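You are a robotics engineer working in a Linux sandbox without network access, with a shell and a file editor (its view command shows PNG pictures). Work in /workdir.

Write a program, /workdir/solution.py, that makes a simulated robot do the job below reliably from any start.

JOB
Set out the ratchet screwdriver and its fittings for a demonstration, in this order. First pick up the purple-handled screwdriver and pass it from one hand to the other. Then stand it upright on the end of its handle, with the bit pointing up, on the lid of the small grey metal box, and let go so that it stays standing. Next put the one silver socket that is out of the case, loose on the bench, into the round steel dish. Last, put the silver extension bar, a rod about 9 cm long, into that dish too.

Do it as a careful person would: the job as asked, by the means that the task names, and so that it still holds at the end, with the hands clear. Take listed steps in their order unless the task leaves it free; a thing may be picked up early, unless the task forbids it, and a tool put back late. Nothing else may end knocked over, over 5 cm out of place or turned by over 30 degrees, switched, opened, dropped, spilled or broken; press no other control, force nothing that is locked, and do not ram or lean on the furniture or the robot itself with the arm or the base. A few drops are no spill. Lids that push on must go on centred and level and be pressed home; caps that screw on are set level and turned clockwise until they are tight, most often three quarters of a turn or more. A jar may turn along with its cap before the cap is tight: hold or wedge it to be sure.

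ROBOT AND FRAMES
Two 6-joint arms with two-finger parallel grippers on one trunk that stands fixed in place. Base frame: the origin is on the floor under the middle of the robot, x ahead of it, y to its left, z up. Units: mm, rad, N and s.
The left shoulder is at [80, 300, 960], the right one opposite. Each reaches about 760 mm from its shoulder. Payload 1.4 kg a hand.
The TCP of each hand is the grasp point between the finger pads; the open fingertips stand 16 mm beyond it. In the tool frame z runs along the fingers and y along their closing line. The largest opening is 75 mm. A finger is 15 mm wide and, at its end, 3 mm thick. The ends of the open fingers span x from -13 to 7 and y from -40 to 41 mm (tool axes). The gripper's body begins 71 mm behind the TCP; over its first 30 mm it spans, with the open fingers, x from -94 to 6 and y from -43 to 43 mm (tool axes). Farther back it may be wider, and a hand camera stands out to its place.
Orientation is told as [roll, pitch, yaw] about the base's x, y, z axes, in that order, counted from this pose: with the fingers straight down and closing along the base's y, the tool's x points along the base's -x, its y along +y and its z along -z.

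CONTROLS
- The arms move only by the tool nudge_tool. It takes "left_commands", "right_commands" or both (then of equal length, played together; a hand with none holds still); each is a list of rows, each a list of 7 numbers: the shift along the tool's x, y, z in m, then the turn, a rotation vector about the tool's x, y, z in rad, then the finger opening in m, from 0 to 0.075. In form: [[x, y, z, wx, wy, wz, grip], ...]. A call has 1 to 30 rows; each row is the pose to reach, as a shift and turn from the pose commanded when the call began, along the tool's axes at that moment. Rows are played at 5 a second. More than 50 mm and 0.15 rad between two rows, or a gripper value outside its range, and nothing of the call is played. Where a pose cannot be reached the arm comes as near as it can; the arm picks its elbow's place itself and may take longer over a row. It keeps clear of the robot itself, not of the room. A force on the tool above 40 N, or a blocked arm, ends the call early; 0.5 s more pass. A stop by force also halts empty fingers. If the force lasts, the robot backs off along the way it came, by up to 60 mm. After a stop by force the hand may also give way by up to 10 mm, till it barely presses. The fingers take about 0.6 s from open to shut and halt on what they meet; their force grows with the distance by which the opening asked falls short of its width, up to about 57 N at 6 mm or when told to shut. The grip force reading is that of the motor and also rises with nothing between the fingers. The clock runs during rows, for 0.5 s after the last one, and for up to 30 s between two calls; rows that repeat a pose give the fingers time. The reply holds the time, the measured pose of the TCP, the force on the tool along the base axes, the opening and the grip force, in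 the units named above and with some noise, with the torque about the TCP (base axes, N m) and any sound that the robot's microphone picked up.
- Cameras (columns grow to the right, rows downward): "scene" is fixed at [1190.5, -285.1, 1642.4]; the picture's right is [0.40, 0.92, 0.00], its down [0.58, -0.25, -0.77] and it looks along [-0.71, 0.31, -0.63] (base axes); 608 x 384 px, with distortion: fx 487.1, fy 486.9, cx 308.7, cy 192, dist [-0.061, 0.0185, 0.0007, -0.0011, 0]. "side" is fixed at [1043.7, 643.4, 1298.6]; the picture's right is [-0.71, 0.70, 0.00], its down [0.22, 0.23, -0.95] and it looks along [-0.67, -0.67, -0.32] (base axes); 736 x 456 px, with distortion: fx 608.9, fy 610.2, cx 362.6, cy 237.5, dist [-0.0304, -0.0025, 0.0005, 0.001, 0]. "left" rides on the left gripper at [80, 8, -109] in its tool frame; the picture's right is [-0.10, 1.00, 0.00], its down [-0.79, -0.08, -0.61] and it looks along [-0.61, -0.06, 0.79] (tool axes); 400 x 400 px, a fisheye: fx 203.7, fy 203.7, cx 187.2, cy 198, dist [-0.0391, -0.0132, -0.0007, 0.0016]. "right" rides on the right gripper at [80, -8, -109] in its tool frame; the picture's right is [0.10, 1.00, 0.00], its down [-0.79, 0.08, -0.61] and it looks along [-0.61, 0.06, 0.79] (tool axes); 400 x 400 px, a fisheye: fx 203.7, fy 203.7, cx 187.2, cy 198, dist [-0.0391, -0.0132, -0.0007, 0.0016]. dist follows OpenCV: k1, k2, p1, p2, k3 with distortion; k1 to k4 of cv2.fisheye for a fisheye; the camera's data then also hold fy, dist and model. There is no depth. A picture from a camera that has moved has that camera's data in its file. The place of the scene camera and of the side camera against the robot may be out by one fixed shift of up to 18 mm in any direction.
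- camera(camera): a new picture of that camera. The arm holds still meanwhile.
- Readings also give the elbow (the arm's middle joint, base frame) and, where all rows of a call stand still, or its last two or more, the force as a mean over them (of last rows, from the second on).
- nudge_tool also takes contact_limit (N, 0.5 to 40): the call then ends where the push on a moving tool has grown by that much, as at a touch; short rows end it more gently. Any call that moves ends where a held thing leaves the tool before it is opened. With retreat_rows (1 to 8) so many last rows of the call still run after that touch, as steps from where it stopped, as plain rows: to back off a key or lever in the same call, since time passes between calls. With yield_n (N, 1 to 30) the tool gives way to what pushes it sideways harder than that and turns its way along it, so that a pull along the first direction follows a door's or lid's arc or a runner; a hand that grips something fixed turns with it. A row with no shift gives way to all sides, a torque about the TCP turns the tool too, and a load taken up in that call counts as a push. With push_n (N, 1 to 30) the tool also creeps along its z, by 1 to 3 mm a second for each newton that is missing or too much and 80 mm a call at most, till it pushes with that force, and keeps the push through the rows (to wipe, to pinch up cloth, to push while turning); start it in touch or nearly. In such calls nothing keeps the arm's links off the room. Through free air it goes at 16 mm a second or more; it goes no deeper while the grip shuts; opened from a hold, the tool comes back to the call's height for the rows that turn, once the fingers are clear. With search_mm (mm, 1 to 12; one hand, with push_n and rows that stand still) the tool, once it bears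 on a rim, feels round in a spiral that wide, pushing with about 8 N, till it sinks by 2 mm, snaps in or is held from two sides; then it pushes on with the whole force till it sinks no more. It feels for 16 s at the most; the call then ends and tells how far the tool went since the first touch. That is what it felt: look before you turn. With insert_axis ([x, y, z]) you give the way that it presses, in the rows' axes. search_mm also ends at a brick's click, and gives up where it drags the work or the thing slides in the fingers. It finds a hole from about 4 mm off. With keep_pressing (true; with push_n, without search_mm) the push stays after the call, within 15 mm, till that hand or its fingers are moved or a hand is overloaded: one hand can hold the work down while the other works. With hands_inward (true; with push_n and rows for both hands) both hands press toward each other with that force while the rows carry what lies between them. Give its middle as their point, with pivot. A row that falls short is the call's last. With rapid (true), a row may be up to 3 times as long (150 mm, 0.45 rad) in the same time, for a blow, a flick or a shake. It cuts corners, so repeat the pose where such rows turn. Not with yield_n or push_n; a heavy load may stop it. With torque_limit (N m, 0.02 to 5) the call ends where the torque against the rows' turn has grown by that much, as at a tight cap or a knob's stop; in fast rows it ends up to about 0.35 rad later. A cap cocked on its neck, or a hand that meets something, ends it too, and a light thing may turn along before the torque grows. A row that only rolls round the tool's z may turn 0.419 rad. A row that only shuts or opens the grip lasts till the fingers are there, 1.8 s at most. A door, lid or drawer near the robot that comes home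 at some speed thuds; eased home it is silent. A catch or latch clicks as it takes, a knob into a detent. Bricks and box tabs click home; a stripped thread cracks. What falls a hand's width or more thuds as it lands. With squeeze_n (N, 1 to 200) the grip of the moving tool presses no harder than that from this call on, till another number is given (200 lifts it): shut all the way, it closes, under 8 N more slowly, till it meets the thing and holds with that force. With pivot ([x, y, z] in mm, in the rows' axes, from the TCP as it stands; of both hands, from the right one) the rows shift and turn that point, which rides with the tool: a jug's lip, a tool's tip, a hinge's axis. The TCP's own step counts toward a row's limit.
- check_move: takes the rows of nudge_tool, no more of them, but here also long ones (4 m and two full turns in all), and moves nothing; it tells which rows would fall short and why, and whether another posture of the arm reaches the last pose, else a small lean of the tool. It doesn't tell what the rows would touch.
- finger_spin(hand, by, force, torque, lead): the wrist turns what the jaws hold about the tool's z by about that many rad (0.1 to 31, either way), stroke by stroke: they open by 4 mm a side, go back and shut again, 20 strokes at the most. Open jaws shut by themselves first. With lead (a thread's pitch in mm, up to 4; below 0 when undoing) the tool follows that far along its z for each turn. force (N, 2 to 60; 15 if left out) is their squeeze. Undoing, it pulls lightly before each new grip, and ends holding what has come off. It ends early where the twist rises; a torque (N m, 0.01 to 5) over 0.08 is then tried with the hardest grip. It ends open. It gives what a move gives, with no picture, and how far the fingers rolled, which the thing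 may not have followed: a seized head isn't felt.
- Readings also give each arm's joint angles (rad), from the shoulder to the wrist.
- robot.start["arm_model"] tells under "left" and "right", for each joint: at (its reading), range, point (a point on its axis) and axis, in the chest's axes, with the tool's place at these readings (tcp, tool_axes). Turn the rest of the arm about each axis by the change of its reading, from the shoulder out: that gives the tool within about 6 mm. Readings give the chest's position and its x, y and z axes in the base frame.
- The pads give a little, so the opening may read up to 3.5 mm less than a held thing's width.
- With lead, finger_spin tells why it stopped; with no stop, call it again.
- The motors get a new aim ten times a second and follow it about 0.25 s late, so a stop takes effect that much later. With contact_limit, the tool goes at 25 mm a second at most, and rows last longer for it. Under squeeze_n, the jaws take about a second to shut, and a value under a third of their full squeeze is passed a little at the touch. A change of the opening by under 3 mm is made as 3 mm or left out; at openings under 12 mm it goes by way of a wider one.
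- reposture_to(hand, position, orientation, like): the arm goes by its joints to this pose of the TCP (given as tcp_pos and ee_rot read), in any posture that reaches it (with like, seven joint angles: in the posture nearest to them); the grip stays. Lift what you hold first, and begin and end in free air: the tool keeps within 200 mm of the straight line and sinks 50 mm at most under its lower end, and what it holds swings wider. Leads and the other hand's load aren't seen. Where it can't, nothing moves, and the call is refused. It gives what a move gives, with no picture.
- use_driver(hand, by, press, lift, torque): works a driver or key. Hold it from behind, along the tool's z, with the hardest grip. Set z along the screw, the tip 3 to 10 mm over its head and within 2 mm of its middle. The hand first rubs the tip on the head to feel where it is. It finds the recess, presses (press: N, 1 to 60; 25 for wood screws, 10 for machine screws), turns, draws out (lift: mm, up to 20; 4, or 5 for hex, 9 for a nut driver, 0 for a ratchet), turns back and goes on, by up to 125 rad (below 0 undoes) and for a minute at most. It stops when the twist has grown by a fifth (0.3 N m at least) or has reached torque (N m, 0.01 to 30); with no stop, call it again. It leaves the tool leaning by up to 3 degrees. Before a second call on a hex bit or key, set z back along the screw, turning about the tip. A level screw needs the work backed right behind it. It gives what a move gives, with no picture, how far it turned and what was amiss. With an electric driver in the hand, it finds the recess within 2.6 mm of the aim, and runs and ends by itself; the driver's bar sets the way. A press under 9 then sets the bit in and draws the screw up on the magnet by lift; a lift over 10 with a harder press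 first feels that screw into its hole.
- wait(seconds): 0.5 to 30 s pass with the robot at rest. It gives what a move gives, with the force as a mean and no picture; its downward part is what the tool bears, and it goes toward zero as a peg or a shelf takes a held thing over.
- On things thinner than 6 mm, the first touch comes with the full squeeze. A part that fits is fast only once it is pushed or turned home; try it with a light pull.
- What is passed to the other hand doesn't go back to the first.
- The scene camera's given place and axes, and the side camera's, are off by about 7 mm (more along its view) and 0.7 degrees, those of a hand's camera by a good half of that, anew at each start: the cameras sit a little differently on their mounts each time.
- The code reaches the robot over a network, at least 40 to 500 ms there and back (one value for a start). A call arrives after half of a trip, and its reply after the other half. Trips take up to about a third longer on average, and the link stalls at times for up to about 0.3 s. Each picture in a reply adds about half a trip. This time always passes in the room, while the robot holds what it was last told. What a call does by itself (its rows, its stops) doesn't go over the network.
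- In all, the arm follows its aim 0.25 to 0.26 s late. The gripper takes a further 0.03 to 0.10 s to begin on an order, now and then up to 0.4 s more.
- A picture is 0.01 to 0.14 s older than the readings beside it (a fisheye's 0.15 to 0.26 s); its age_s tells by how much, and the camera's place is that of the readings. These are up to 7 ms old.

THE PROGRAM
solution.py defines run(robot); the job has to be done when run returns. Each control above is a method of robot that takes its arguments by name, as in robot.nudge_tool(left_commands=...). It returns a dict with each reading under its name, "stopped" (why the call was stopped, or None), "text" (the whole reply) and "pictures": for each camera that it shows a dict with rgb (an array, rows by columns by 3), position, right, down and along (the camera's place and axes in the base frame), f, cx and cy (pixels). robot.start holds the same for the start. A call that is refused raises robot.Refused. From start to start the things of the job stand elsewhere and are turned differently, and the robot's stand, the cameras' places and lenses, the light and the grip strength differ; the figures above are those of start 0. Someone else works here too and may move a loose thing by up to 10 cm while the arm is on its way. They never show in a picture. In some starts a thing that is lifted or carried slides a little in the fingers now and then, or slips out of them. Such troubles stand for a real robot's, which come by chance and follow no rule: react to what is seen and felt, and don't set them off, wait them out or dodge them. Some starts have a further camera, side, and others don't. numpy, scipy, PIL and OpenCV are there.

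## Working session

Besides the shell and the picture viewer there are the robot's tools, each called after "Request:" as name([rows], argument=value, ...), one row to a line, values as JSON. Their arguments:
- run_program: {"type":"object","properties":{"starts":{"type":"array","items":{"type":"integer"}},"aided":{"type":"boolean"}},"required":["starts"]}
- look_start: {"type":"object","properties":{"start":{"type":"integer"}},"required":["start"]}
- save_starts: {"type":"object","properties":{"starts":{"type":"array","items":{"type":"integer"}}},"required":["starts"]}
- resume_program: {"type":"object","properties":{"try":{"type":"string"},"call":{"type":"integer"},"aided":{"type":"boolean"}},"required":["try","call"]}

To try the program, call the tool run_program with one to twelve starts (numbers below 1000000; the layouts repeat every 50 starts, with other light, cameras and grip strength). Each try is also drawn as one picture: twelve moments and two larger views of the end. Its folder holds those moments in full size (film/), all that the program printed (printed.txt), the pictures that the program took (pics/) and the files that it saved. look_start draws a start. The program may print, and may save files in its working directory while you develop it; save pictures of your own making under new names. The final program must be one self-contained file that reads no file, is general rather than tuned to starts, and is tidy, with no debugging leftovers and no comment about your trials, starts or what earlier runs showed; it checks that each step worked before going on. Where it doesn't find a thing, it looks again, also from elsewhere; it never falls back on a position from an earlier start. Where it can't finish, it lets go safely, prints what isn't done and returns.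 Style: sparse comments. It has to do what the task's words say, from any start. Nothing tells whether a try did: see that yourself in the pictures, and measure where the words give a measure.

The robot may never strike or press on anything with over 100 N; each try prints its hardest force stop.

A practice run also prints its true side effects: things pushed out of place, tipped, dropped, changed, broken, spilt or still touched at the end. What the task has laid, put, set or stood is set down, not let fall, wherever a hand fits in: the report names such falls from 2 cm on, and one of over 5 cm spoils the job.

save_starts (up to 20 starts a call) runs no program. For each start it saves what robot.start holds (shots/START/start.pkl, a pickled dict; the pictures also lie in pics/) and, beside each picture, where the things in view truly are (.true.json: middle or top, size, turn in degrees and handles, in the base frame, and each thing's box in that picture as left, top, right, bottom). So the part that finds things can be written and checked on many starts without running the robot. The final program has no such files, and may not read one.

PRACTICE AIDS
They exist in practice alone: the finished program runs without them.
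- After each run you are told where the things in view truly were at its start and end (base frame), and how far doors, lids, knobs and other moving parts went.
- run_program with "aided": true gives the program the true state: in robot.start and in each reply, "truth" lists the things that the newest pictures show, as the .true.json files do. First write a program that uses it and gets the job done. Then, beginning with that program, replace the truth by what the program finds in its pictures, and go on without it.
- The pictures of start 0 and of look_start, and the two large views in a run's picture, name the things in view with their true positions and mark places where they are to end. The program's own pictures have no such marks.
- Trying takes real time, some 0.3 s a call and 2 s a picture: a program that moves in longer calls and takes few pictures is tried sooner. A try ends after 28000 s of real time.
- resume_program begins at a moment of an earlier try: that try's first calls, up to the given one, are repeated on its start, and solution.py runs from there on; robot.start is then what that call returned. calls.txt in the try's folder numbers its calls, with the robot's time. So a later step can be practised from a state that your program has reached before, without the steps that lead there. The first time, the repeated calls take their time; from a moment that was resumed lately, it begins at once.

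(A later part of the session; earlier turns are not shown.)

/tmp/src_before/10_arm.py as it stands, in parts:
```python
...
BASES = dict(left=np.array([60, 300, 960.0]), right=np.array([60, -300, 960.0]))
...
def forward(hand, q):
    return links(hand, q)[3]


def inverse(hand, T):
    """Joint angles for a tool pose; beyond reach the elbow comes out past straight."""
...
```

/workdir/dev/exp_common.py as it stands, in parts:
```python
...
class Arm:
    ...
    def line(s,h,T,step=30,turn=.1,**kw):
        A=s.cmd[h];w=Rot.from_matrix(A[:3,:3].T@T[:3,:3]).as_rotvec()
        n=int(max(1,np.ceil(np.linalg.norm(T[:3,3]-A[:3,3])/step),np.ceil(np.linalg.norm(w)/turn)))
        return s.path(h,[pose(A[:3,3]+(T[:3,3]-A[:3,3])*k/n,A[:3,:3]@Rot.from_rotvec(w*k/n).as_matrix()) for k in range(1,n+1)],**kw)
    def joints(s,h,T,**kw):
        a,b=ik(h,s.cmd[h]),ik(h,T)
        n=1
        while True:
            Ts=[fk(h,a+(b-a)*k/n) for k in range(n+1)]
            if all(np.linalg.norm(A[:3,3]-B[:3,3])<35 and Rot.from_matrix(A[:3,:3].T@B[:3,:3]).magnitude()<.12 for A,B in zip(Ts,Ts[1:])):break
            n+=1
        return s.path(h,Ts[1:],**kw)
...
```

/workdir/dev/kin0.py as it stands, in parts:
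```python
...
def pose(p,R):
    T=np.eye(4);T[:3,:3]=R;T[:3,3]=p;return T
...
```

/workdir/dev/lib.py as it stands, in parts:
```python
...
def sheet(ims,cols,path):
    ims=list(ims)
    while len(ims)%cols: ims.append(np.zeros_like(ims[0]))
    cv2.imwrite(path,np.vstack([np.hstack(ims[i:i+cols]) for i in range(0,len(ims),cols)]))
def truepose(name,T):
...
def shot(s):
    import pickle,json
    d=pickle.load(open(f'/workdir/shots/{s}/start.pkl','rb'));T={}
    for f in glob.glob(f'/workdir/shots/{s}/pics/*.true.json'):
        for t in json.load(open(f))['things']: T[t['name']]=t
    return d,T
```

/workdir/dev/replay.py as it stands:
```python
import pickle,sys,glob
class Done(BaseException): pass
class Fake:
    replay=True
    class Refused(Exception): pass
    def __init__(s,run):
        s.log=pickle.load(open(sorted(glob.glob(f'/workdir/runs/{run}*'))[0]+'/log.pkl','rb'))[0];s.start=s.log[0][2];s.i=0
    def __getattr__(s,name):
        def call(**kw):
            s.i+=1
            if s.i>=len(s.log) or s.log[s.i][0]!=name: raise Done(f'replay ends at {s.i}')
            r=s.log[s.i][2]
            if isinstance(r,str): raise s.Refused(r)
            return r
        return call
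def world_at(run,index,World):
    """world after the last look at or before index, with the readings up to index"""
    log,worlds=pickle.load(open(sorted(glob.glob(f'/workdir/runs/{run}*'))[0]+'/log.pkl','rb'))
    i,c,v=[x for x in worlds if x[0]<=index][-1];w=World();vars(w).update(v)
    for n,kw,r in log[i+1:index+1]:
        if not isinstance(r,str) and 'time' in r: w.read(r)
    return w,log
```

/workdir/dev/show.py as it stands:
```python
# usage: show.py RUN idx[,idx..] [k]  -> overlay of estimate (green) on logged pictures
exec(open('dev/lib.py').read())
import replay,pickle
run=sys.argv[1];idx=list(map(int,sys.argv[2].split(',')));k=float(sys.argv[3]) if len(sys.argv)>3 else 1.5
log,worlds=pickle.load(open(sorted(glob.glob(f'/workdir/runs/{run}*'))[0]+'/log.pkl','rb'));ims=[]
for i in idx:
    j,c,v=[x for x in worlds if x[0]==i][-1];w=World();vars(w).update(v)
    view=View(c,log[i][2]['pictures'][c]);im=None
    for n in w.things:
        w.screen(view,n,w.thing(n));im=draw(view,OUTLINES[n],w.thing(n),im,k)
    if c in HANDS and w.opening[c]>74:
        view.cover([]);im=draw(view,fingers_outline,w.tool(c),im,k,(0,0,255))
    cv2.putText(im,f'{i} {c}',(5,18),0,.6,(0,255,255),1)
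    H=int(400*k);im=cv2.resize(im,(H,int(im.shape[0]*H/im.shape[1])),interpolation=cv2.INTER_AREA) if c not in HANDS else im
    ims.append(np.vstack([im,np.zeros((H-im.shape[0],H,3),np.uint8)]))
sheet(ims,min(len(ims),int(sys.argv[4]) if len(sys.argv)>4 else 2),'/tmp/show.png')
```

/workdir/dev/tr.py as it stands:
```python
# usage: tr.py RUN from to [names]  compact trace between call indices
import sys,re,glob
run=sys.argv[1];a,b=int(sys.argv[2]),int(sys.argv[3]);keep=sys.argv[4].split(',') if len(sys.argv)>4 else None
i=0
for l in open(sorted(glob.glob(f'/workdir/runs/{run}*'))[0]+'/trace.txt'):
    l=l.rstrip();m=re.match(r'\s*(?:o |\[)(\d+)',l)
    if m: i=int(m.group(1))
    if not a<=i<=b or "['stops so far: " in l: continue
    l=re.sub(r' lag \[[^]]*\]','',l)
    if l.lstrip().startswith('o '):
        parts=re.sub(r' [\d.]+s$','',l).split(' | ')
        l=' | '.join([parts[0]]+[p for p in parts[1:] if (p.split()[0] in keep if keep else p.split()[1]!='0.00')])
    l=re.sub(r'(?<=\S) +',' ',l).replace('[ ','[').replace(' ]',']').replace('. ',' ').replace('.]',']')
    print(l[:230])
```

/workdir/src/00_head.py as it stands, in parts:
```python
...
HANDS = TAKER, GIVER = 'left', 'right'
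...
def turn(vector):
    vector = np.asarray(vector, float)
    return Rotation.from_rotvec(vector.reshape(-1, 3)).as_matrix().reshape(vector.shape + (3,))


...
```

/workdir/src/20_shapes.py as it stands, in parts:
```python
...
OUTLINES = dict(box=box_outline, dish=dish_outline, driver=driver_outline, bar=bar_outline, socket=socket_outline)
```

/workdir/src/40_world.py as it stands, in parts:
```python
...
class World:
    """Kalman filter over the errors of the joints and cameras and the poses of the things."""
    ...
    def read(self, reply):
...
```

```bash
cd /workdir; python3 dev/tr.py 013_start8 71 160 socket,bar,dish
```

```text
  o 71 right | dish 0.86 [9.3 -13.1 0.1]
[71 t150] stow socket
 [71 t150] find socket
  o 72 scene | dish 0.77 [9.2 -13.1 0.1] | socket 0.62 [6.7 -10.6 -0]
  o 73 side | dish 0.72 [9 -13.1 0.1] | socket 0.63 [6.6 -10.6 0]
 * plan_stow 8.3 left True
 [73 t150] pick left socket dish
   travel right x1 to [330 -330 1090] err [4.2 3.8 3.7] [-0.1 -1.3 0.3] w 75.0 F [2 0 2]
   clasp left 40 -> 39.5
  * plan_grasp [0 -0.3 0.67 1] 4.0
   travel left x2 to [538 20 980] err [-0 2.9 7.9] [-0.5 -0.8 0.3] w 39.5 F [-0 -1 2]
  o 78 left | dish 0.77 [9.3 -13.6 0.1] | bar 0.66 [3.8 -13.1 0] | socket 0.00 [6.9 -11 0]
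  o 79 scene | dish 0.76 [9.1 -13.5 0.1] | bar 0.67 [4.2 -13 -0] | socket 0.62 [6.8 -11 0.1]
  o 80 side | dish 0.74 [9 -13.4 0.2] | bar 0.47 [4.3 -13 -0.1] | socket 0.67 [6.8 -10.9 0.1]
   slide left x1 to [542 18 962] err [-1.9 0.8 -1.4] [0.4 0.5 0.1] w 39.5 F [-3 1 0]
   slide left x4 to [546 17 946] err [0.7 0.4 -3.7] [0.1 0.4 -0.3] w 39.5 F [-0 0 -3]
  o 86 left | dish 0.75 [8.8 -13.4 0.2] | bar 0.65 [4.2 -12.9 -0.1] | socket 0.00 [6.8 -10.9 0.1]
  o 87 scene | dish 0.75 [8.8 -13.3 0.2] | bar 0.70 [4.5 -12.8 -0.1] | socket 0.00 [6.8 -10.8 0.1]
  o 88 side | dish 0.73 [8.7 -13.2 0.3] | bar 0.46 [4.5 -12.8 -0.1] | socket 0.68 [6.8 -10.8 0.1]
   slide left x3 to [550 16 929] err [-0.7 0.4 0.1] [0 0 -0.1] w 39.5 F [-4 2 -1]
  o 92 left | dish 0.65 [8.7 -13.3 0.3] | bar 0.65 [4.6 -12.8 -0.1] | socket 0.00 [6.8 -10.9 0.1]
  o 93 scene | dish 0.75 [8.7 -13.2 0.3] | bar 0.71 [4.7 -12.7 -0.1] | socket 0.00 [6.8 -10.8 0.1]
  o 94 side | dish 0.73 [8.6 -13.1 0.3] | bar 0.44 [4.7 -12.7 -0.1] | socket 0.68 [6.8 -10.8 0]
   slide left x2 to [552 15 920] err [0.3 -0.4 1] [-0.1 -0.2 0] w 39.5 F [0 -1 1]
  [96 t196] seize left socket dish
    clasp left 0 -> 16.6
   slide left x2 to [538 19 981] err [0.6 0.2 1.1] [0 0 -0.1] w 16.6 F [3 -1 0]
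  o 100 left | dish 0.76 [8.7 -13.2 0.3] | bar 0.61 [4.8 -12.8 -0.1] | socket 0.83 [4.6 -9.3 0.9]
 [100 t202] deliver left socket
  [100 t202] find dish
   o 101 scene | dish 0.78 [8.7 -13.2 0.3]
   o 102 side | dish 0.73 [8.7 -13.2 0.3]
  * plan_release [-0.69 0.97 -0.01 -19.76 26.36 1.48] 5.3
   travel left x2 to [681 104 986] err [0.8 1.4 16.5] [0.2 -1.5 0.6] w 16.5 F [5 -1 2]
  o 105 scene | dish 0.81 [8.8 -13.2 0.3] | bar 0.00 [4.8 -12.8 -0.1] | socket 0.00 [9.2 -13.8 2.4]
  o 106 side | dish 0.70 [8.8 -13.1 0.3] | bar 0.47 [4.9 -12.8 -0.1] | socket 0.00 [9.2 -13.8 2.4]
  o 107 right | dish 0.82 [8.7 -13.1 0.4] | bar 0.86 [4.8 -12.9 -0.2] | socket 0.00 [9.1 -13.9 2.4]
  o 108 left | dish 0.74 [8.9 -13.4 0.4] | bar 0.64 [5 -13 -0.2] | socket 0.57 [1.3 -5.3 -3.7]
  * plan_release [-0.68 0.98 0.14 -20.79 42.1 0] 1.9
   slide left x2 to [694 104 958] err [-0.7 -1.2 -0.5] [-0.1 0 -0.3] w 16.5 F [-6 1 -1]
  o 111 left | dish 0.00 [8.7 -13.3 0.4] | bar 0.67 [4.9 -12.9 -0.2] | socket 0.64 [13.9 -18.4 -1.3]
   slide left x3 to [686 114 935] err [-0.7 0.7 3.3] [-0.1 -0.1 -0.4] w 16.5 F [10 -3 1]
  [114 t233] release left socket
    clasp left 30 -> 30.4
   slide left x1 to [672 126 994] err [-6.8 7.1 -22.3] [1 3.9 0.8] w 30.6 F [9 -2 1]
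  o 117 left | dish 0.81 [9.4 -15.3 0.4] | bar 0.65 [4.7 -12.8 -0.2] | socket 0.00 [9.2 -13.6 3.4]
[117 t237] stow bar
 [117 t237] find bar
  o 118 scene | dish 0.81 [9.3 -15.3 0.4] | bar 0.66 [4.7 -12.8 -0.2]
  o 119 side | dish 0.71 [9.3 -15.2 0.4] | bar 0.56 [-3.3 -13.7 -0.2]
 * plan_stow 23.7 right True
 [119 t237] pick right bar dish
   travel left x1 to [330 330 1090] err [1.1 0.6 4.8] [0.8 -1.5 0.1] w 30.6 F [2 -0 2]
   clasp right 32 -> 32.2
  * plan_grasp [24.04 0 0.78 -1] 0.2
   travel right x1 to [571 -130 978] err [-3 -5 -0.4] [-0.4 1 0.7] w 32.2 F [-5 -3 -2]
  o 123 right | dish 0.74 [9.2 -15.4 0.4] | bar 0.83 [10.7 -15.8 -0.4] | socket 0.00 [9.2 -13.6 3.4]
   slide right x2 to [592 -134 961] err [0.3 0.7 0.3] [0.1 0 0.1] w 32.2 F [-6 -3 -2]
   slide right x4 to [596 -134 945] err [0.5 -0.5 -2.7] [0.1 0.1 0.1] w 32.2 F [2 1 1]
  o 130 right | dish 0.72 [9 -15.6 0.4] | bar 0.78 [8.2 -15.2 -0.3] | socket 0.00 [9.2 -13.6 3.4]
   slide right x2 to [598 -133 928] err [-1 -0.3 -0.6] [-0.2 0 0.3] w 32.2 F [1 0 -0]
  o 133 right | dish 0.52 [8.9 -15.7 0.4] | bar 0.77 [6.5 -14.6 -0.2] | socket 0.00 [9.2 -13.6 3.4]
   slide right x1 to [599 -133 919] err [-0.8 0.3 -1] [-0 -0 0.1] w 32.2 F [-2 -1 1]
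  [134 t271] seize right bar dish
    clasp right 0 -> 10.2
   slide right x2 to [583 -133 978] err [-0.7 -0.3 -1.3] [-0 0.3 -0] w 10.2 F [2 0 -2]
  o 138 right | dish 0.85 [8.9 -15.7 0.4] | bar 0.00 [5.2 -14.1 1.4] | socket 0.00 [9.2 -13.6 3.4]
 [138 t277] deliver right bar
  [138 t277] find dish
   o 139 scene | dish 0.75 [8.9 -15.7 0.4]
   o 140 side | dish 0.70 [8.8 -15.6 0.4]
  * plan_release [0.55 1.04 0.02 -20.27 -4.7 12.88] 24.6
   travel right x1 to [651 33 996] err [0.1 -3.2 20.3] [1.1 -1.5 -1.1] w 10.2 F [-7 -4 -3]
  o 142 scene | dish 0.74 [8.9 -15.5 0.4] | bar 0.58 [6.8 -13.7 0.2] | socket 0.00 [9.2 -13.6 3.4]
  o 143 side | dish 0.71 [8.9 -15.4 0.4] | bar 0.53 [6.6 -12.8 0.9] | socket 0.00 [9.2 -13.6 3.4]
  o 144 left | dish 0.70 [9.2 -15.7 0.4] | bar 0.00 [6.9 -13.2 0.9] | socket 0.00 [9.2 -13.6 3.4]
  o 145 right | dish 0.83 [9.2 -15.7 0.4] | bar 0.00 [8.1 -14.2 0.9] | socket 0.00 [9.2 -13.6 3.4]
  * plan_release [0.47 1.06 0.01 -15.03 -13.41 13.08] 26.3
   slide right x1 to [666 33 967] err [-2.5 1.2 -0.2] [-0.5 0.2 1.1] w 10.2 F [-7 -6 -2]
  o 147 right | dish 0.00 [9.2 -15.7 0.4] | bar 0.00 [7.2 -14.6 1.6] | socket 0.00 [9.2 -13.6 3.4]
   slide right x3 to [672 37 947] err [0.8 0.4 1.6] [0.2 -0.2 -0.1] w 10.2 F [-8 -4 -2]
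  [150 t297] release right bar
    clasp right 24 -> 24.3
   slide right x1 to [657 29 1004] err [0.3 -0.4 -21.3] [-0.9 1.6 0] w 24.3 F [1 1 -2]
  o 153 right | dish 0.76 [9.2 -15.8 0.4] | bar 0.00 [2.1 -11.7 25.8] | socket 0.00 [9.2 -13.6 3.4]
[153 t301] finish
 [153 t301] clear
   clasp right 24 -> 24.3
   slide right x1 to [618 10 1041] err [2 0.6 7.9] [0.4 -0.8 0.1] w 24.3 F [6 4 2]
   travel right x1 to [330 -330 1090] err [-1.5 1.7 5] [-0.6 -0.9 -0.3] w 24.3 F [2 0 1]
 o 157 left | dish 0.72 [9.3 -16 0.4]
 o 158 right | dish 0.79 [9.5 -15.7 0.4]
 o 159 scene | dish 0.77 [9.5 -15.7 0.4]
 o 160 side | dish 0.75 [9.5 -15.6 0.5]
Done.
```

```bash
cd /workdir; export OMP_NUM_THREADS=1; python3 dev/show.py 013_start3 116,192,198 1.3 3; cat runs/013_start3/printed.txt; python3 - <<'E'
exec(open('dev/lib.py').read())
for s in range(30):
    try: d,T=shot(s)
    except Exception as e: print(s,e);continue
    P={n:truepose(n,T) for n in OUTLINES}
    f=lambda n:(P[n][:2,3].round().astype(int).tolist() if P[n] is not None else None)
    D=[int(np.linalg.norm(P['dish'][:2,3]-BASES[h][:2])) for h in HANDS]
    print(s,'dish',f('dish'),D,'box',f('box'),'sock',f('socket'),'bar',f('bar'),'drv',f('driver'))
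E
```

```text
Trouble: the bar is seen to lie elsewhere.
calls 206 t 382.4
0 dish [717, 225] [661, 840] box [480, 150] sock [446, -9] bar [624, -69] drv [399, -350]
1 dish [584, 273] [524, 776] box [430, 200] sock [466, 23] bar [574, -19] drv [349, -300]
2 dish [726, 194] [674, 829] box [480, 200] sock [515, 107] bar [624, -19] drv [399, -300]
3 dish [790, 57] [769, 812] box [480, 100] sock [403, -86] bar [624, -119] drv [399, -400]
4 dish [768, 136] [726, 831] box [480, 200] sock [475, -76] bar [624, -19] drv [399, -300]
5 dish [732, 224] [676, 852] box [480, 200] sock [532, -43] bar [624, -19] drv [399, -300]
6 dish [768, 105] [734, 815] box [480, 100] sock [455, -51] bar [624, -119] drv [399, -400]
7 dish [672, 282] [612, 844] box [480, 200] sock [548, 124] bar [624, -19] drv [399, -300]
8 dish [707, 78] [684, 749] box [480, 100] sock [549, 25] bar [624, -119] drv [399, -400]
9 dish [625, 143] [586, 717] box [480, 100] sock [378, -76] bar [624, -119] drv [399, -400]
10 dish [673, 283] [613, 845] box [480, 250] sock [446, 54] bar [624, 31] drv [399, -250]
11 dish [761, 108] [726, 811] box [480, 150] sock [436, -73] bar [624, -69] drv [399, -350]
12 dish [802, 221] [746, 906] box [480, 250] sock [446, -52] bar [624, 31] drv [399, -250]
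13 dish [733, 40] [721, 754] box [480, 100] sock [501, -161] bar [624, -119] drv [399, -400]
14 dish [791, 145] [747, 855] box [480, 200] sock [496, 112] bar [624, -19] drv [399, -300]
15 dish [645, 115] [613, 717] box [430, 200] sock [487, -94] bar [574, -19] drv [349, -300]
16 dish [723, 129] [684, 789] box [480, 200] sock [580, 84] bar [624, -19] drv [399, -300]
17 dish [637, 134] [600, 722] box [480, 100] sock [505, -128] bar [624, -119] drv [399, -400]
18 dish [728, 63] [708, 760] box [480, 0] sock [382, -147] bar [624, -219] drv [399, -500]
19 dish [736, 181] [686, 829] box [480, 200] sock [512, -94] bar [624, -19] drv [399, -300]
20 dish [674, 174] [626, 775] box [480, 100] sock [475, -90] bar [624, -119] drv [399, -400]
21 dish [691, 155] [647, 777] box [480, 150] sock [411, -22] bar [624, -69] drv [399, -350]
22 dish [649, 302] [589, 842] box [480, 250] sock [364, 114] bar [624, 31] drv [399, -250]
23 dish [687, 52] [674, 719] box [480, 100] sock [389, -132] bar [624, -119] drv [399, -400]
24 dish [720, 232] [663, 847] box [480, 200] sock [517, 111] bar [624, -19] drv [399, -300]
25 dish [762, -18] [770, 756] box [480, 0] sock [368, -223] bar [624, -219] drv [399, -500]
26 dish [783, 165] [735, 859] box [480, 200] sock [601, 92] bar [624, -19] drv [399, -300]
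27 dish [636, 88] [613, 694] box [480, 100] sock [402, -126] bar [624, -119] drv [399, -400]
28 dish [726, 201] [673, 833] box [480, 250] sock [388, 185] bar [624, 31] drv [399, -250]
29 dish [631, 117] [599, 707] box [480, 200] sock [552, -74] bar [624, -19] drv [399, -300]
```

View /tmp/show.png

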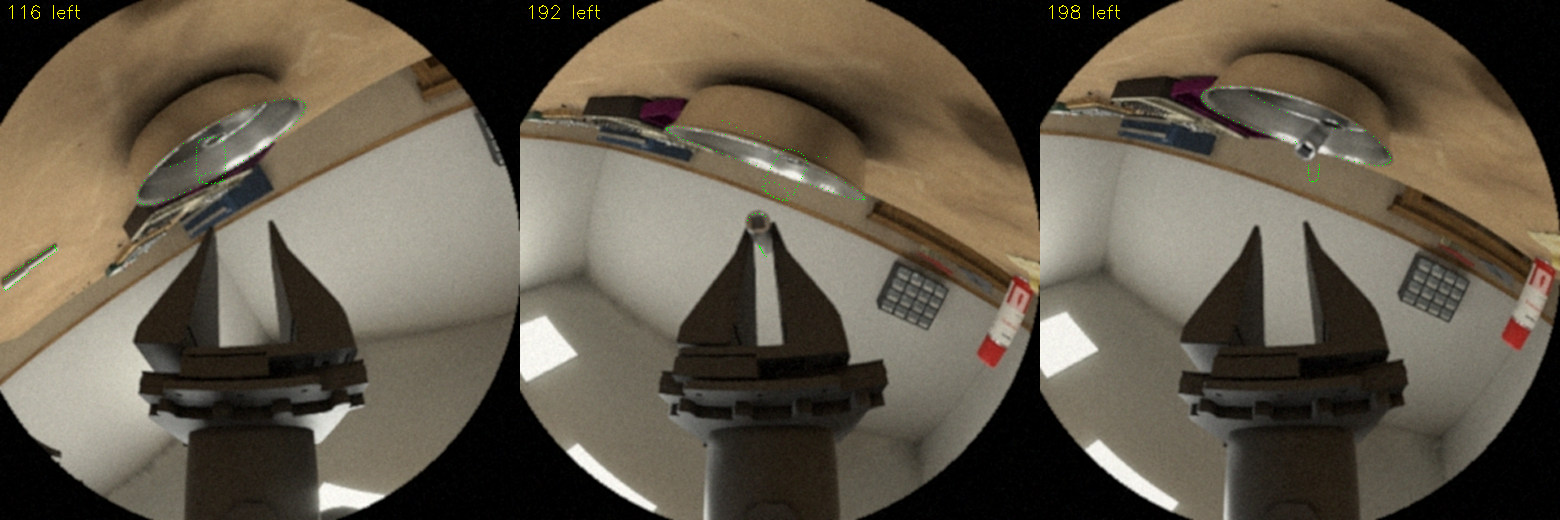

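```bash
cd /workdir; export OMP_NUM_THREADS=1; cat > dev/track.py <<'E'
# usage: track.py RUN from to -> commanded vs measured joints per call
exec(open('dev/lib.py').read())
import pickle
def cmds(run):
    log=pickle.load(open(sorted(glob.glob(f'/workdir/runs/{run}*'))[0]+'/log.pkl','rb'))[0]
    w=World();w.read(log[0][2]);aim={h:forward(h,w.joints[h]) for h in HANDS};out=[]
    for i,(n,kw,r) in enumerate(log):
        if n=='nudge_tool' and not isinstance(r,str):
            h=[k for k in HANDS if k+'_commands' in kw][0];rows=np.array(kw[h+'_commands']);q0=w.joints[h];c0=inverse(h,aim[h])
            path=aim[h]@pose(rows[:,:3]*1000,turn(rows[:,3:6]));aim[h]=path[-1];w.read(r)
            bad=r['stopped'] or 'out of reach' in r['text']
            out.append(dict(i=i,h=h,c0=c0,q0=q0,c=inverse(h,aim[h]),q=w.joints[h],path=inverse(h,path),F=np.array(r[h+'_wrist_force']),bad=bad,grip=rows[-1,6]))
            if bad:
                for k in HANDS:
                    if r['stopped'] or k==h: aim[k]=forward(k,w.joints[k])
    return out
if __name__=='__main__':
    a,b=int(sys.argv[2]),int(sys.argv[3])
    for o in cmds(sys.argv[1]):
        if a<=o['i']<=b:
            D=np.degrees;h=o['h']
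            print(o['i'],h[0],len(o['path']),'dc',D(o['c']-o['c0']).round(1),'dq',D(o['q']-o['q0']).round(1),'lag',D(o['c']-o['q']).round(1),'z c/q',forward(h,o['c'])[2,3].round(1),forward(h,o['q'])[2,3].round(1),'q',D(o['q'][1:4]).round())
E
python3 dev/track.py 013_start3 182 201; python3 dev/track.py 013_start3 103 116;  python3 dev/track.py 013_start8 103 117
```

```text
183 l 21 dc [ 18.1   5.3 -27.3 -33.7  -7.6 -25.2] dq [ 17.9   3.9 -26.7 -33.1  -7.4 -25.2] lag [ 0.2  0.4 -0.8 -1.1 -0.3 -0.2] z c/q 1279.7 1272.8 q [34. 47. -1.]
184 l 21 dc [  3.   24.2  -9.4  12.   17.1 -12.3] dq [  3.5  24.1  -9.8  10.9  16.6 -12.3] lag [-0.3  0.6 -0.4 -0.   0.2 -0.2] z c/q 1031.9 1035.7 q [58. 37. 10.]
189 l 8 dc [ 1.5  6.  -6.5  4.9 -1.4 10.5] dq [ 1.   5.4 -5.4  4.5 -1.1 10.1] lag [ 0.2  1.2 -1.5  0.3 -0.2  0.2] z c/q 989.6 992.9 q [64. 32. 15.]
190 l 3 dc [ 0.5  0.7 -1.2  0.3 -0.4  0.6] dq [ 0.5  1.1 -1.6  0.6 -0.4  0.5] lag [ 0.2  0.7 -1.1 -0.  -0.1  0.2] z c/q 989.8 989.3 q [65. 31. 15.]
191 l 3 dc [ 0.  -0.5  0.4 -0.3  0.1  0.1] dq [ 0.   0.2 -1.1  0.6  0.   0.2] lag [ 0.2  0.   0.4 -1.  -0.1  0.1] z c/q 993.5 993.3 q [65. 29. 16.]
193 l 7 dc [-0.   2.8 -0.8 -2.2 -0.1  0.2] dq [ 0.1  2.6 -0.8 -1.7  0.   0. ] lag [ 0.1  0.3  0.3 -1.5 -0.2  0.2] z c/q 973.2 973.8 q [67. 29. 14.]
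194 l 3 dc [-0.1  0.3 -0.  -0.5 -0.2  0.1] dq [-0.1  0.7 -0.3 -0.7 -0.4  0.2] lag [ 0.1 -0.2  0.6 -1.4  0.   0.1] z c/q 972.3 970.5 q [68. 28. 14.]
195 l 3 dc [-0.  -0.4  0.3  0.1  0.3 -0.1] dq [ 0.   0.1  1.8 -1.1  0.  -0.1] lag [ 0.1 -0.6 -0.9 -0.2  0.2  0.1] z c/q 974.6 959.3 q [68. 30. 13.]
196 l 3 dc [ 0.  0. -0.  0.  0.  0.] dq [-0.1  0.1 -1.3  0.3  0.1 -0.1] lag [ 0.2 -0.7  0.4 -0.5  0.2  0.1] z c/q 974.6 967.5 q [68. 29. 13.]
197 l 8 dc [ 0.4 -8.4  3.8  4.7  0.4  0.2] dq [ 0.3 -8.2  3.9  3.9  0.   0.1] lag [ 0.3 -1.   0.3  0.3  0.5  0.2] z c/q 1029.4 1021.4 q [60. 33. 17.]
199 l 3 dc [-0. -0.  0. -0. -0. -0.] dq [ 0. -0. -0.  0.  0.  0.] lag [ 0.3 -1.   0.3  0.3  0.5  0.2] z c/q 1029.4 1021.5 q [60. 33. 17.]
200 l 8 dc [  1.1 -16.6  18.3  -1.7   1.    0.4] dq [  1.1 -16.6  18.3  -1.2   0.9   0.3] lag [ 0.3 -0.9  0.3 -0.2  0.6  0.3] z c/q 1080.7 1072.3 q [43. 51. 16.]
201 l 22 dc [ 25.1 -57.9  43.2  53.9   5.6  50.1] dq [ 25.2 -58.4  42.7  53.8   5.7  50.2] lag [ 0.2 -0.5  0.8 -0.2  0.6  0.2] z c/q 1094.9 1096.9 q [-15.  94.  70.]
103 l 23 dc [ 24.6  11.3 -37.6 -22.7  -9.4 -19.8] dq [ 24.7   9.4 -36.2 -23.5  -8.6 -19.8] lag [-0.   0.8 -1.6  0.3 -0.7  0.1] z c/q 1263.2 1259.6 q [31. 50.  5.]
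104 l 23 dc [  8.2  27.1 -15.1  13.7  15.5 -10.1] dq [  8.4  27.5 -16.6  14.3  14.3  -9.8] lag [-0.2  0.4 -0.1 -0.3  0.5 -0.3] z c/q 1025.2 1028.0 q [58. 34. 19.]
109 l 18 dc [-1.2  4.9 -0.3 -2.1  6.2 62.2] dq [-1.1  4.6  0.2 -2.8  6.3 61.4] lag [-0.3  0.8 -0.6  0.4  0.4  0.5] z c/q 977.0 982.4 q [63. 34. 16.]
111 l 7 dc [ 0.1  3.3 -2.1 -1.1 -0.2  1.2] dq [-0.1  3.9 -3.2  0.3  0.2  1.5] lag [-0.1  0.2  0.5 -1.   0.   0.2] z c/q 957.6 959.6 q [67. 31. 16.]
112 l 3 dc [ 0.1 -0.5  1.1 -1.3 -0.4 -0.3] dq [ 0.1 -0.1  1.6 -2.1 -0.1 -0. ] lag [-0.1 -0.3 -0.1 -0.2 -0.3 -0.1] z c/q 959.9 955.2 q [67. 32. 14.]
113 l 4 dc [ 0.  -0.4 -0.6  0.8 -0.3 -0.3] dq [-0.  -0.1 -1.3  1.2 -0.5 -0.3] lag [-0.  -0.6  0.6 -0.6 -0.1 -0. ] z c/q 966.7 962.5 q [67. 31. 15.]
114 l 3 dc [-0. -0.  0. -0. -0.  0.] dq [-0.  -0.   0.1 -0.   0.1  0. ] lag [-0.  -0.6  0.6 -0.5 -0.2 -0.1] z c/q 966.7 962.4 q [67. 31. 15.]
115 l 8 dc [ 0.5 -7.7  2.3  5.4  0.4  0.2] dq [ 0.3 -7.3  3.   4.5  0.1  0. ] lag [ 0.1 -1.  -0.1  0.4  0.1  0.1] z c/q 1021.5 1010.4 q [59. 34. 20.]
103 l 23 dc [ 11.4   1.1 -19.9 -27.6  11.7  30.8] dq [ 11.1   1.6 -21.  -26.7  11.5  30.4] lag [ 0.1 -1.7  1.3 -1.1 -0.1  0.2] z c/q 1208.9 1195.5 q [43. 32. 23.]
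104 l 22 dc [ 7.6 16.9 -4.7 18.9 19.3 -3.9] dq [ 7.7 16.4 -6.2 19.6 18.5 -3.5] lag [-0.1 -1.1  2.8 -1.8  0.7 -0.2] z c/q 992.2 994.0 q [59. 26. 43.]
109 l 7 dc [-0.4  0.8  8.4 -8.9 -0.1  7.5] dq [-0.4 -0.6 10.6 -9.9  0.4  7. ] lag [-0.   0.2  0.7 -0.8  0.2  0.3] z c/q 949.0 953.6 q [59. 37. 33.]
110 l 3 dc [ 0.1  1.4 -2.1  1.1 -0.4  0.7] dq [-0.   1.2 -1.7  0.9 -0.2  0.7] lag [ 0.   0.3  0.3 -0.6 -0.   0.3] z c/q 945.8 949.7 q [60. 35. 34.]
112 l 8 dc [ 1.  -5.1 14.6 -9.4  0.4  0.7] dq [  0.4  -4.   13.1 -10.2   0.6   0.3] lag [ 0.5 -0.8  1.8  0.2 -0.2  0.6] z c/q 923.8 928.8 q [56. 48. 24.]
113 l 4 dc [ 0.5 -1.1  1.6  0.8 -0.2  0.3] dq [ 0.3 -1.2  2.  -0.8 -0.1  0.3] lag [ 0.7 -0.7  1.4  1.8 -0.3  0.6] z c/q 922.3 929.7 q [55. 50. 23.]
114 l 4 dc [ 0.2  0.1 -0.4  1.6 -0.1 -0. ] dq [ 0.4 -0.3 -0.4  1.9  0.4  0.3] lag [ 0.6 -0.4  1.4  1.5 -0.8  0.3] z c/q 920.1 930.5 q [55. 50. 25.]
115 l 3 dc [0. 0. 0. 0. 0. 0.] dq [ 0.  -0.2  0.3 -0.4 -0.  -0.1] lag [ 0.6 -0.2  1.1  2.  -0.8  0.5] z c/q 920.1 931.2 q [55. 50. 24.]
116 l 8 dc [ 0.9 -4.9 -3.7  8.8  0.7  0.6] dq [ 1.3 -3.9 -2.9 11.   0.3  0.5] lag [ 0.2 -1.2  0.3 -0.3 -0.4  0.5] z c/q 975.1 964.3 q [51. 47. 35.]
```

```bash
cd /workdir; export OMP_NUM_THREADS=1; cat > /tmp/a.py <<'E'
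import sys;sys.argv=['x']
__name__='m'
exec(open('dev/track.py').read())
import matplotlib;matplotlib.use('Agg');import matplotlib.pyplot as plt
O=[o for r in sorted(glob.glob('runs/01[123]*')) for o in cmds(r.split('/')[-1]) if not o['bad']]
D=np.degrees
fig,ax=plt.subplots(3,4,figsize=(15,10))
for j in range(4):
    S=[o for o in O if np.abs(D(o['c']-o['c0'])).max()<4 and o['F'] is not None]
    dc=np.array([D(o['c']-o['c0'])[j] for o in S]);dq=np.array([D(o['q']-o['q0'])[j] for o in S]);l0=np.array([D(o['c0']-o['q0'])[j] for o in S]);el=np.array([D(o['q'][2]) for o in S])
    ax[0,j].scatter(dc,dq,c=el,s=8,cmap='jet');ax[0,j].plot([-3,3],[-3,3],'k',lw=.5);ax[0,j].set_title(f'joint {j} dc vs dq')
    ax[1,j].scatter(dc+l0,dq,c=el,s=8,cmap='jet');ax[1,j].plot([-3,3],[-3,3],'k',lw=.5);ax[1,j].set_title('c - q0 vs dq')
    S=O
    ax[2,j].scatter([np.clip(D(o['c']-o['c0'])[j],-12,12) for o in S],[D(o['c']-o['q'])[j] for o in S],c=[D(o['q'][2]) for o in S],s=6,cmap='jet');ax[2,j].set_title('dc vs lag');ax[2,j].set_ylim(-3,3)
plt.tight_layout();plt.savefig('/tmp/show.png',dpi=85)
E
python3 /tmp/a.py
```

```text
Traceback (most recent call last):
  File "/tmp/a.py", line 4, in <module>
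    import matplotlib;matplotlib.use('Agg');import matplotlib.pyplot as plt
    ^^^^^^^^^^^^^^^^^
ModuleNotFoundError: No module named 'matplotlib'
```

View /tmp/show.png

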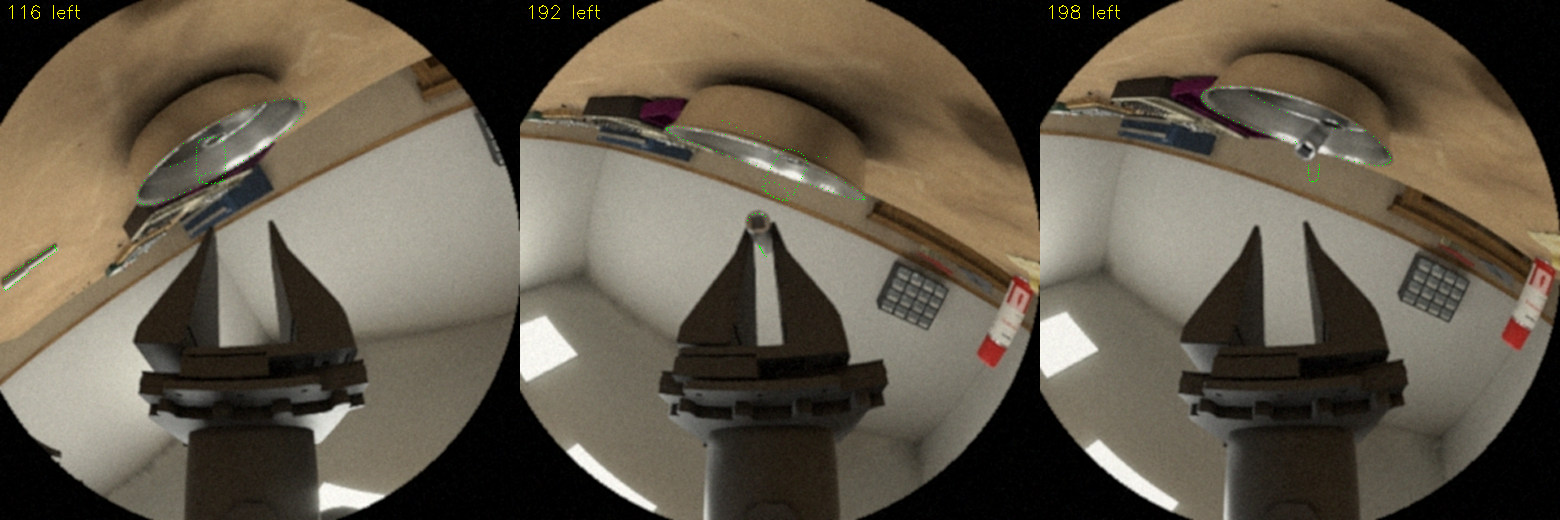

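```bash
cd /workdir; export OMP_NUM_THREADS=1; cat >> dev/lib.py <<'E'
def scatter(x,y,c,xl,yl,title,S=300):
    im=np.full((S,S,3),255,np.uint8);f=lambda a,b:(int((a-xl[0])/(xl[1]-xl[0])*S),int(S-(b-yl[0])/(yl[1]-yl[0])*S))
    cv2.line(im,f(xl[0],0),f(xl[1],0),(190,)*3);cv2.line(im,f(0,yl[0]),f(0,yl[1]),(190,)*3);cv2.line(im,f(-9,-9),f(9,9),(220,)*3)
    cols=cv2.applyColorMap(np.uint8(np.clip(c,0,1)*255)[:,None],cv2.COLORMAP_JET)[:,0]
    for a,b,k in zip(x,y,cols): cv2.circle(im,f(a,b),1,tuple(map(int,k)),-1)
    cv2.putText(im,f'{title} {xl}{yl}',(3,12),0,.38,(0,0,0));cv2.rectangle(im,(0,0),(S-1,S-1),(0,0,0));return im
E
cat > /tmp/a.py <<'E'
import sys;sys.argv=['x']
__name__='m'
exec(open('dev/track.py').read())
O=[o for r in sorted(glob.glob('runs/01[123]*')) for o in cmds(r.split('/')[-1]) if not o['bad']]
D=np.degrees;rows=[[],[],[]]
for j in range(4):
    S=[o for o in O if np.abs(D(o['c']-o['c0'])).max()<4]
    dc=np.array([D(o['c']-o['c0'])[j] for o in S]);dq=np.array([D(o['q']-o['q0'])[j] for o in S]);l0=np.array([D(o['c0']-o['q0'])[j] for o in S]);el=np.array([o['q'][2]/2 for o in S])
    rows[0].append(scatter(dc,dq,el,(-3,3),(-3,3),f'j{j} dc,dq'))
    rows[1].append(scatter(l0,dq-dc,el,(-3,3),(-3,3),f'j{j} lag0,dq-dc'))
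    rows[2].append(scatter([np.clip(D(o['c']-o['c0'])[j],-11,11) for o in O],[D(o['c']-o['q'])[j] for o in O],np.array([o['q'][2]/2 for o in O]),(-12,12),(-3,3),f'j{j} dc,lag'))
sheet(sum(rows,[]),4,'/tmp/show.png')
E
python3 /tmp/a.py
```

```text
(no output)
```

View /tmp/show.png

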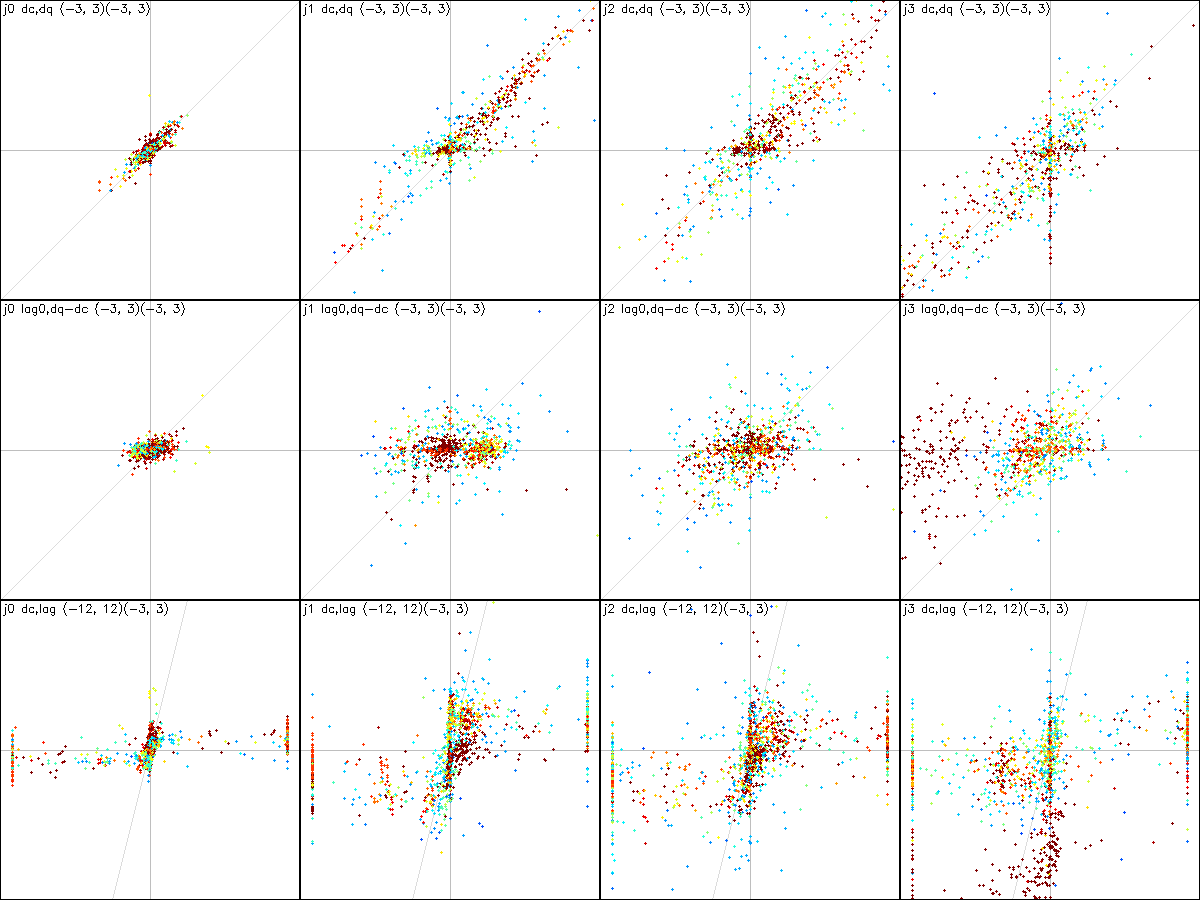

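```bash
cd /workdir; sed -n '188,194p' runs/013_start3/calls.txt | cut -c1-150; cat src/00_head.py src/10_arm.py > solution.py; cat >> solution.py <<'E'
np.set_printoptions(precision=1,suppress=True,linewidth=200)
def run(robot):
    def T(r): return pose(r['left_tcp_pos'],Rotation.from_euler('xyz',r['left_ee_rot']).as_matrix()*[-1,1,-1])
    R=T(robot.start)[:3,:3];z0=T(robot.start)[2,3];cum=0
    def go(dz,n,rest):
        nonlocal cum
        cum+=dz
        rows=[[*(R.T@Z*dz*min(k+1,n)/n/1000),0,0,0,0] for k in range(n+rest)]
        r=robot.nudge_tool(left_commands=rows);zs=[r['left_tcp_pos'][2]];q=[inverse('left',T(r))[2]]
        for _ in range(4):
            r=robot.wait(seconds=.5);zs.append(r['left_tcp_pos'][2]);q.append(inverse('left',T(r))[2])
        print(dz,n,rest,'z err',np.array(zs)-z0-cum,'elbow',np.degrees(q))
    go(40,4,2);go(-20,5,2);go(-3,1,2);go(3,1,2);go(3,1,2);go(-3,1,2);go(-3,1,2);go(20,10,2);go(-20,10,2);go(-1,1,2);go(1,1,2);go(1,1,2);go(2,4,2);go(2,4,2);go(2,4,2);go(-2,4,2);go(-2,4,2);go(-2,4,2);go(0,1,2)
E
```

```text
188 356.1 s camera
189 360.2 s nudge_tool
190 361.6 s nudge_tool
191 362.9 s nudge_tool
192 363.2 s camera
193 365.6 s nudge_tool
194 366.9 s nudge_tool
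```

Request:
resume_program(try="013_start3", call=191)

```text
start 3: the program ran to its end; ended at 490 s after 95 calls; force stops 0; side effects: extension is still touched; picture: runs/014_start3/film.png
truly, at the start (base frame, mm): ratchet screwdriver middle [452.0, -400.0, 916.0], turned -90.0 degrees; box cover plate middle [480.0, 100.0, 941.0], turned -90.0 degrees; thirteen millimetre socket middle [403.0, -86.0, 912.0], turned -156.0 degrees; steel parts dish middle [790.0, 57.0, 921.0], turned 133.0 degrees; extension bar middle [624.0, -119.0, 906.0], turned -90.0 degrees; front cover screw middle [452.0, 148.0, 941.0], turned -90.0 degrees; ratchet collar middle [513.0, -400.0, 917.0], turned to -0.0 degrees (shut -24.0, open 24.0); die-cast box middle [480.0, 100.0, 920.0], turned -90.0 degrees; magnetic bit holder middle [560.0, -400.0, 919.0], turned to -0.0 degrees (shut 0.0, open 360.0); back cover screw middle [508.0, 52.0, 941.0], turned -90.0 degrees; cross-head bit middle [606.0, -400.0, 920.0], turned -90.0 degrees
truly, at the end (base frame, mm): ratchet screwdriver middle [480.0, 98.0, 997.0], turned -16.0 degrees; box cover plate middle [480.0, 100.0, 941.0], turned -90.0 degrees; thirteen millimetre socket middle [763.0, 84.0, 926.0], turned -161.0 degrees; steel parts dish middle [790.0, 57.0, 921.0], turned 133.0 degrees; extension bar middle [769.0, 84.0, 972.0], turned 71.0 degrees; back cover screw middle [508.0, 52.0, 941.0], turned -90.0 degrees; purple case lid middle [917.0, -72.0, 909.0], turned to 190.6 degrees (shut 0.0, open 191.0); die-cast box middle [480.0, 100.0, 920.0], turned -90.0 degrees; ratchet collar middle [480.0, 98.0, 1057.0], turned to -0.0 degrees (shut -24.0, open 24.0); hex bit middle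 [824.0, -178.0, 925.0], turned -90.0 degrees; magnetic bit holder middle [480.0, 98.0, 1105.0], turned to -0.0 degrees (shut 0.0, open 360.0); star bit middle [847.0, -178.0, 925.0], turned -90.0 degrees; front cover screw middle [452.0, 148.0, 941.0], turned -90.0 degrees; hex bit middle [824.0, -189.0, 925.0], turned -90.0 degrees; ribbed cross-head bit middle [870.0, -178.0, 925.0], turned -90.0 degrees; star bit middle [847.0, -189.0, 925.0], turned -90.0 degrees
truly, parts that move: ratchet collar turns from -24 (shut) to 24 (open) degrees: -0 at the start, -0 to -0 on the way, -0 at the end; magnetic bit holder turns from 0 (shut) to 360 (open) degrees: -0 at the start, -0 to -0 on the way, -0 at the end; clear bit cover turns from 0 (shut) to 200 (open) degrees: 200 at the start, 200 to 200 on the way, 200 at the end; purple case lid turns from 0 (shut) to 191 (open) degrees: 190.6 at the start, 190.6 to 190.6 on the way, 190.6 at the end
40 4 2 z err [-32.  -31.8 -31.8 -31.8 -31.7] elbow [20.2 19.8 20.8 20.8 20.8]
-20 5 2 z err [-38.2 -38.1 -38.1 -38.  -38. ] elbow [32.1 32.  32.1 32.  32.1]
-3 1 2 z err [-36.8 -36.8 -36.8 -36.8 -36.7] elbow [33.5 33.5 33.5 33.7 33.6]
3 1 2 z err [-40.  -39.8 -39.6 -39.4 -39.3] elbow [33.6 33.5 33.4 33.4 33.5]
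3 1 2 z err [-24.7 -24.7 -24.8 -24.8 -24.9] elbow [30.2 30.2 30.3 30.5 30.5]
-3 1 2 z err [-29.2 -29.1 -29.1 -29.  -29. ] elbow [31.8 31.8 31.8 31.6 31.6]
-3 1 2 z err [-26.3 -26.4 -26.4 -26.5 -26.6] elbow [31.8 31.8 31.7 31.8 31.9]
20 10 2 z err [-20.3 -20.3 -20.3 -20.3 -20.3] elbow [23.1 23.1 23.3 23.3 23.1]
-20 10 2 z err [-37.9 -37.9 -37.9 -37.8 -37.8] elbow [32.4 32.5 32.5 32.4 32.4]
-1 1 2 z err [-39.1 -39.1 -39.  -39.  -38.9] elbow [33.6 33.6 33.7 33.7 33.8]
1 1 2 z err [-39.8 -39.7 -39.6 -39.6 -39.5] elbow [33.8 33.8 33.8 33.7 33.7]
1 1 2 z err [-40.4 -40.2 -40.1 -40.  -39.9] elbow [33.7 33.6 33.6 34.1 34. ]
2 4 2 z err [-32.9 -32.8 -32.7 -32.5 -32.4] elbow [32.6 32.5 32.5 32.5 32.5]
2 4 2 z err [-26.5 -26.6 -26.6 -26.7 -26.8] elbow [31.  31.1 31.  31.1 31.1]
2 4 2 z err [-29.  -28.9 -28.9 -28.8 -28.8] elbow [31.1 31.  31.  30.9 30.9]
-2 4 2 z err [-26.8 -26.8 -26.9 -26.9 -27. ] elbow [30.9 31.  31.  30.9 31. ]
-2 4 2 z err [-35.6 -35.5 -35.5 -35.5 -35.5] elbow [32.9 32.9 33.  33.  33. ]
-2 4 2 z err [-34.9 -34.9 -34.8 -34.7 -34.6] elbow [33.5 33.6 33.5 33.3 33.1]
0 1 2 z err [-34.6 -34.5 -34.4 -34.4 -34.3] elbow [33.2 33.1 33.1 33.1 33.1]
```

```bash
cd /workdir; for r in 013_start5 013_start6; do n=$(grep -B3 "^Trouble" runs/$r/trace.txt | grep -o "o [0-9]*" | tail -1 | cut -d' ' -f2); echo $r $n; python3 dev/tr.py $r $((n-10)) $((n+14)) socket | grep -v slide | cut -c1-120; done
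```

```text
013_start5
o 0 scene | socket 0.60 [0.2 8.2 0]
o 0 right
o 0 left
o 0 side | socket 0.64 [2.8 5.9 0.2]
[0 t0] begin
  travel left x1 to [330 330 1090] err [-2.1 -0.5 1.4] [0 0.7 0.2] w 75.0 F [-1 -2 -2]
  travel right x1 to [330 -330 1090] err [-1.7 0.9 0.7] [-0.2 0.5 -0.5] w 75.0 F [-0 1 -2]
 o 5 left | socket 0.51 [0.8 -2.1 0.2]
 o 6 right | socket 0.71 [7.2 1.1 0.1]
[6 t16] set_driver
 * plan_spots (0, 0) (-26, -10) (-26, 10) (26, -10) (26, 10)
 [6 t16] find driver
  o 7 scene
  o 8 side
 * plan_grasp [39.02 0 0.5 1] 0.5
 [8 t16] pick right driver offer
   clasp right 75 -> 75.0
  * plan_grasp [39.02 0 0.5 1] 0.5
   travel right x1 to [433 -300 979] err [1 -0.1 6.4] [0.6 -0.9 1.2] w 75.0 F [0 -1 1]
  o 11 right | socket 0.88 [10.9 1.6 0.1]
  o 14 right | socket 0.86 [13.1 1.8 0.2]
013_start6
o 0 scene | socket 0.62 [-27.3 -7.5 -0]
o 0 right
o 0 left
o 0 side | socket 0.88 [-19.5 -8.4 -0.1]
[0 t0] begin
  travel left x1 to [330 330 1090] err [-1.7 -0.8 3.1] [0.4 0.2 0.2] w 75.0 F [2 1 1]
  travel right x1 to [330 -330 1090] err [-1.5 -3.1 4.7] [-0.8 0 -0.2] w 75.0 F [0 -2 1]
 o 5 left | socket 0.66 [-14.2 -7 -0.2]
 o 6 right | socket 0.71 [-9.9 -0.3 -0.3]
[6 t15] set_driver
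 * plan_spots (0, 0) (-26, -10) (-26, 10) (26, -10) (26, 10)
 [6 t15] find driver
  o 7 scene
  o 8 side
 * plan_grasp [39 -0 0.5 1] 0.5
 [8 t15] pick right driver offer
   clasp right 75 -> 75.0
  * plan_grasp [39 -0 0.5 1] 0.5
   travel right x1 to [414 -399 979] err [0.3 5.1 3.9] [0.5 -1 0.6] w 75.0 F [-2 0 0]
  o 11 right | socket 0.68 [-9.6 -0.2 -0.1]
  o 14 right | socket 0.72 [-8.7 -0.5 -0.1]
```

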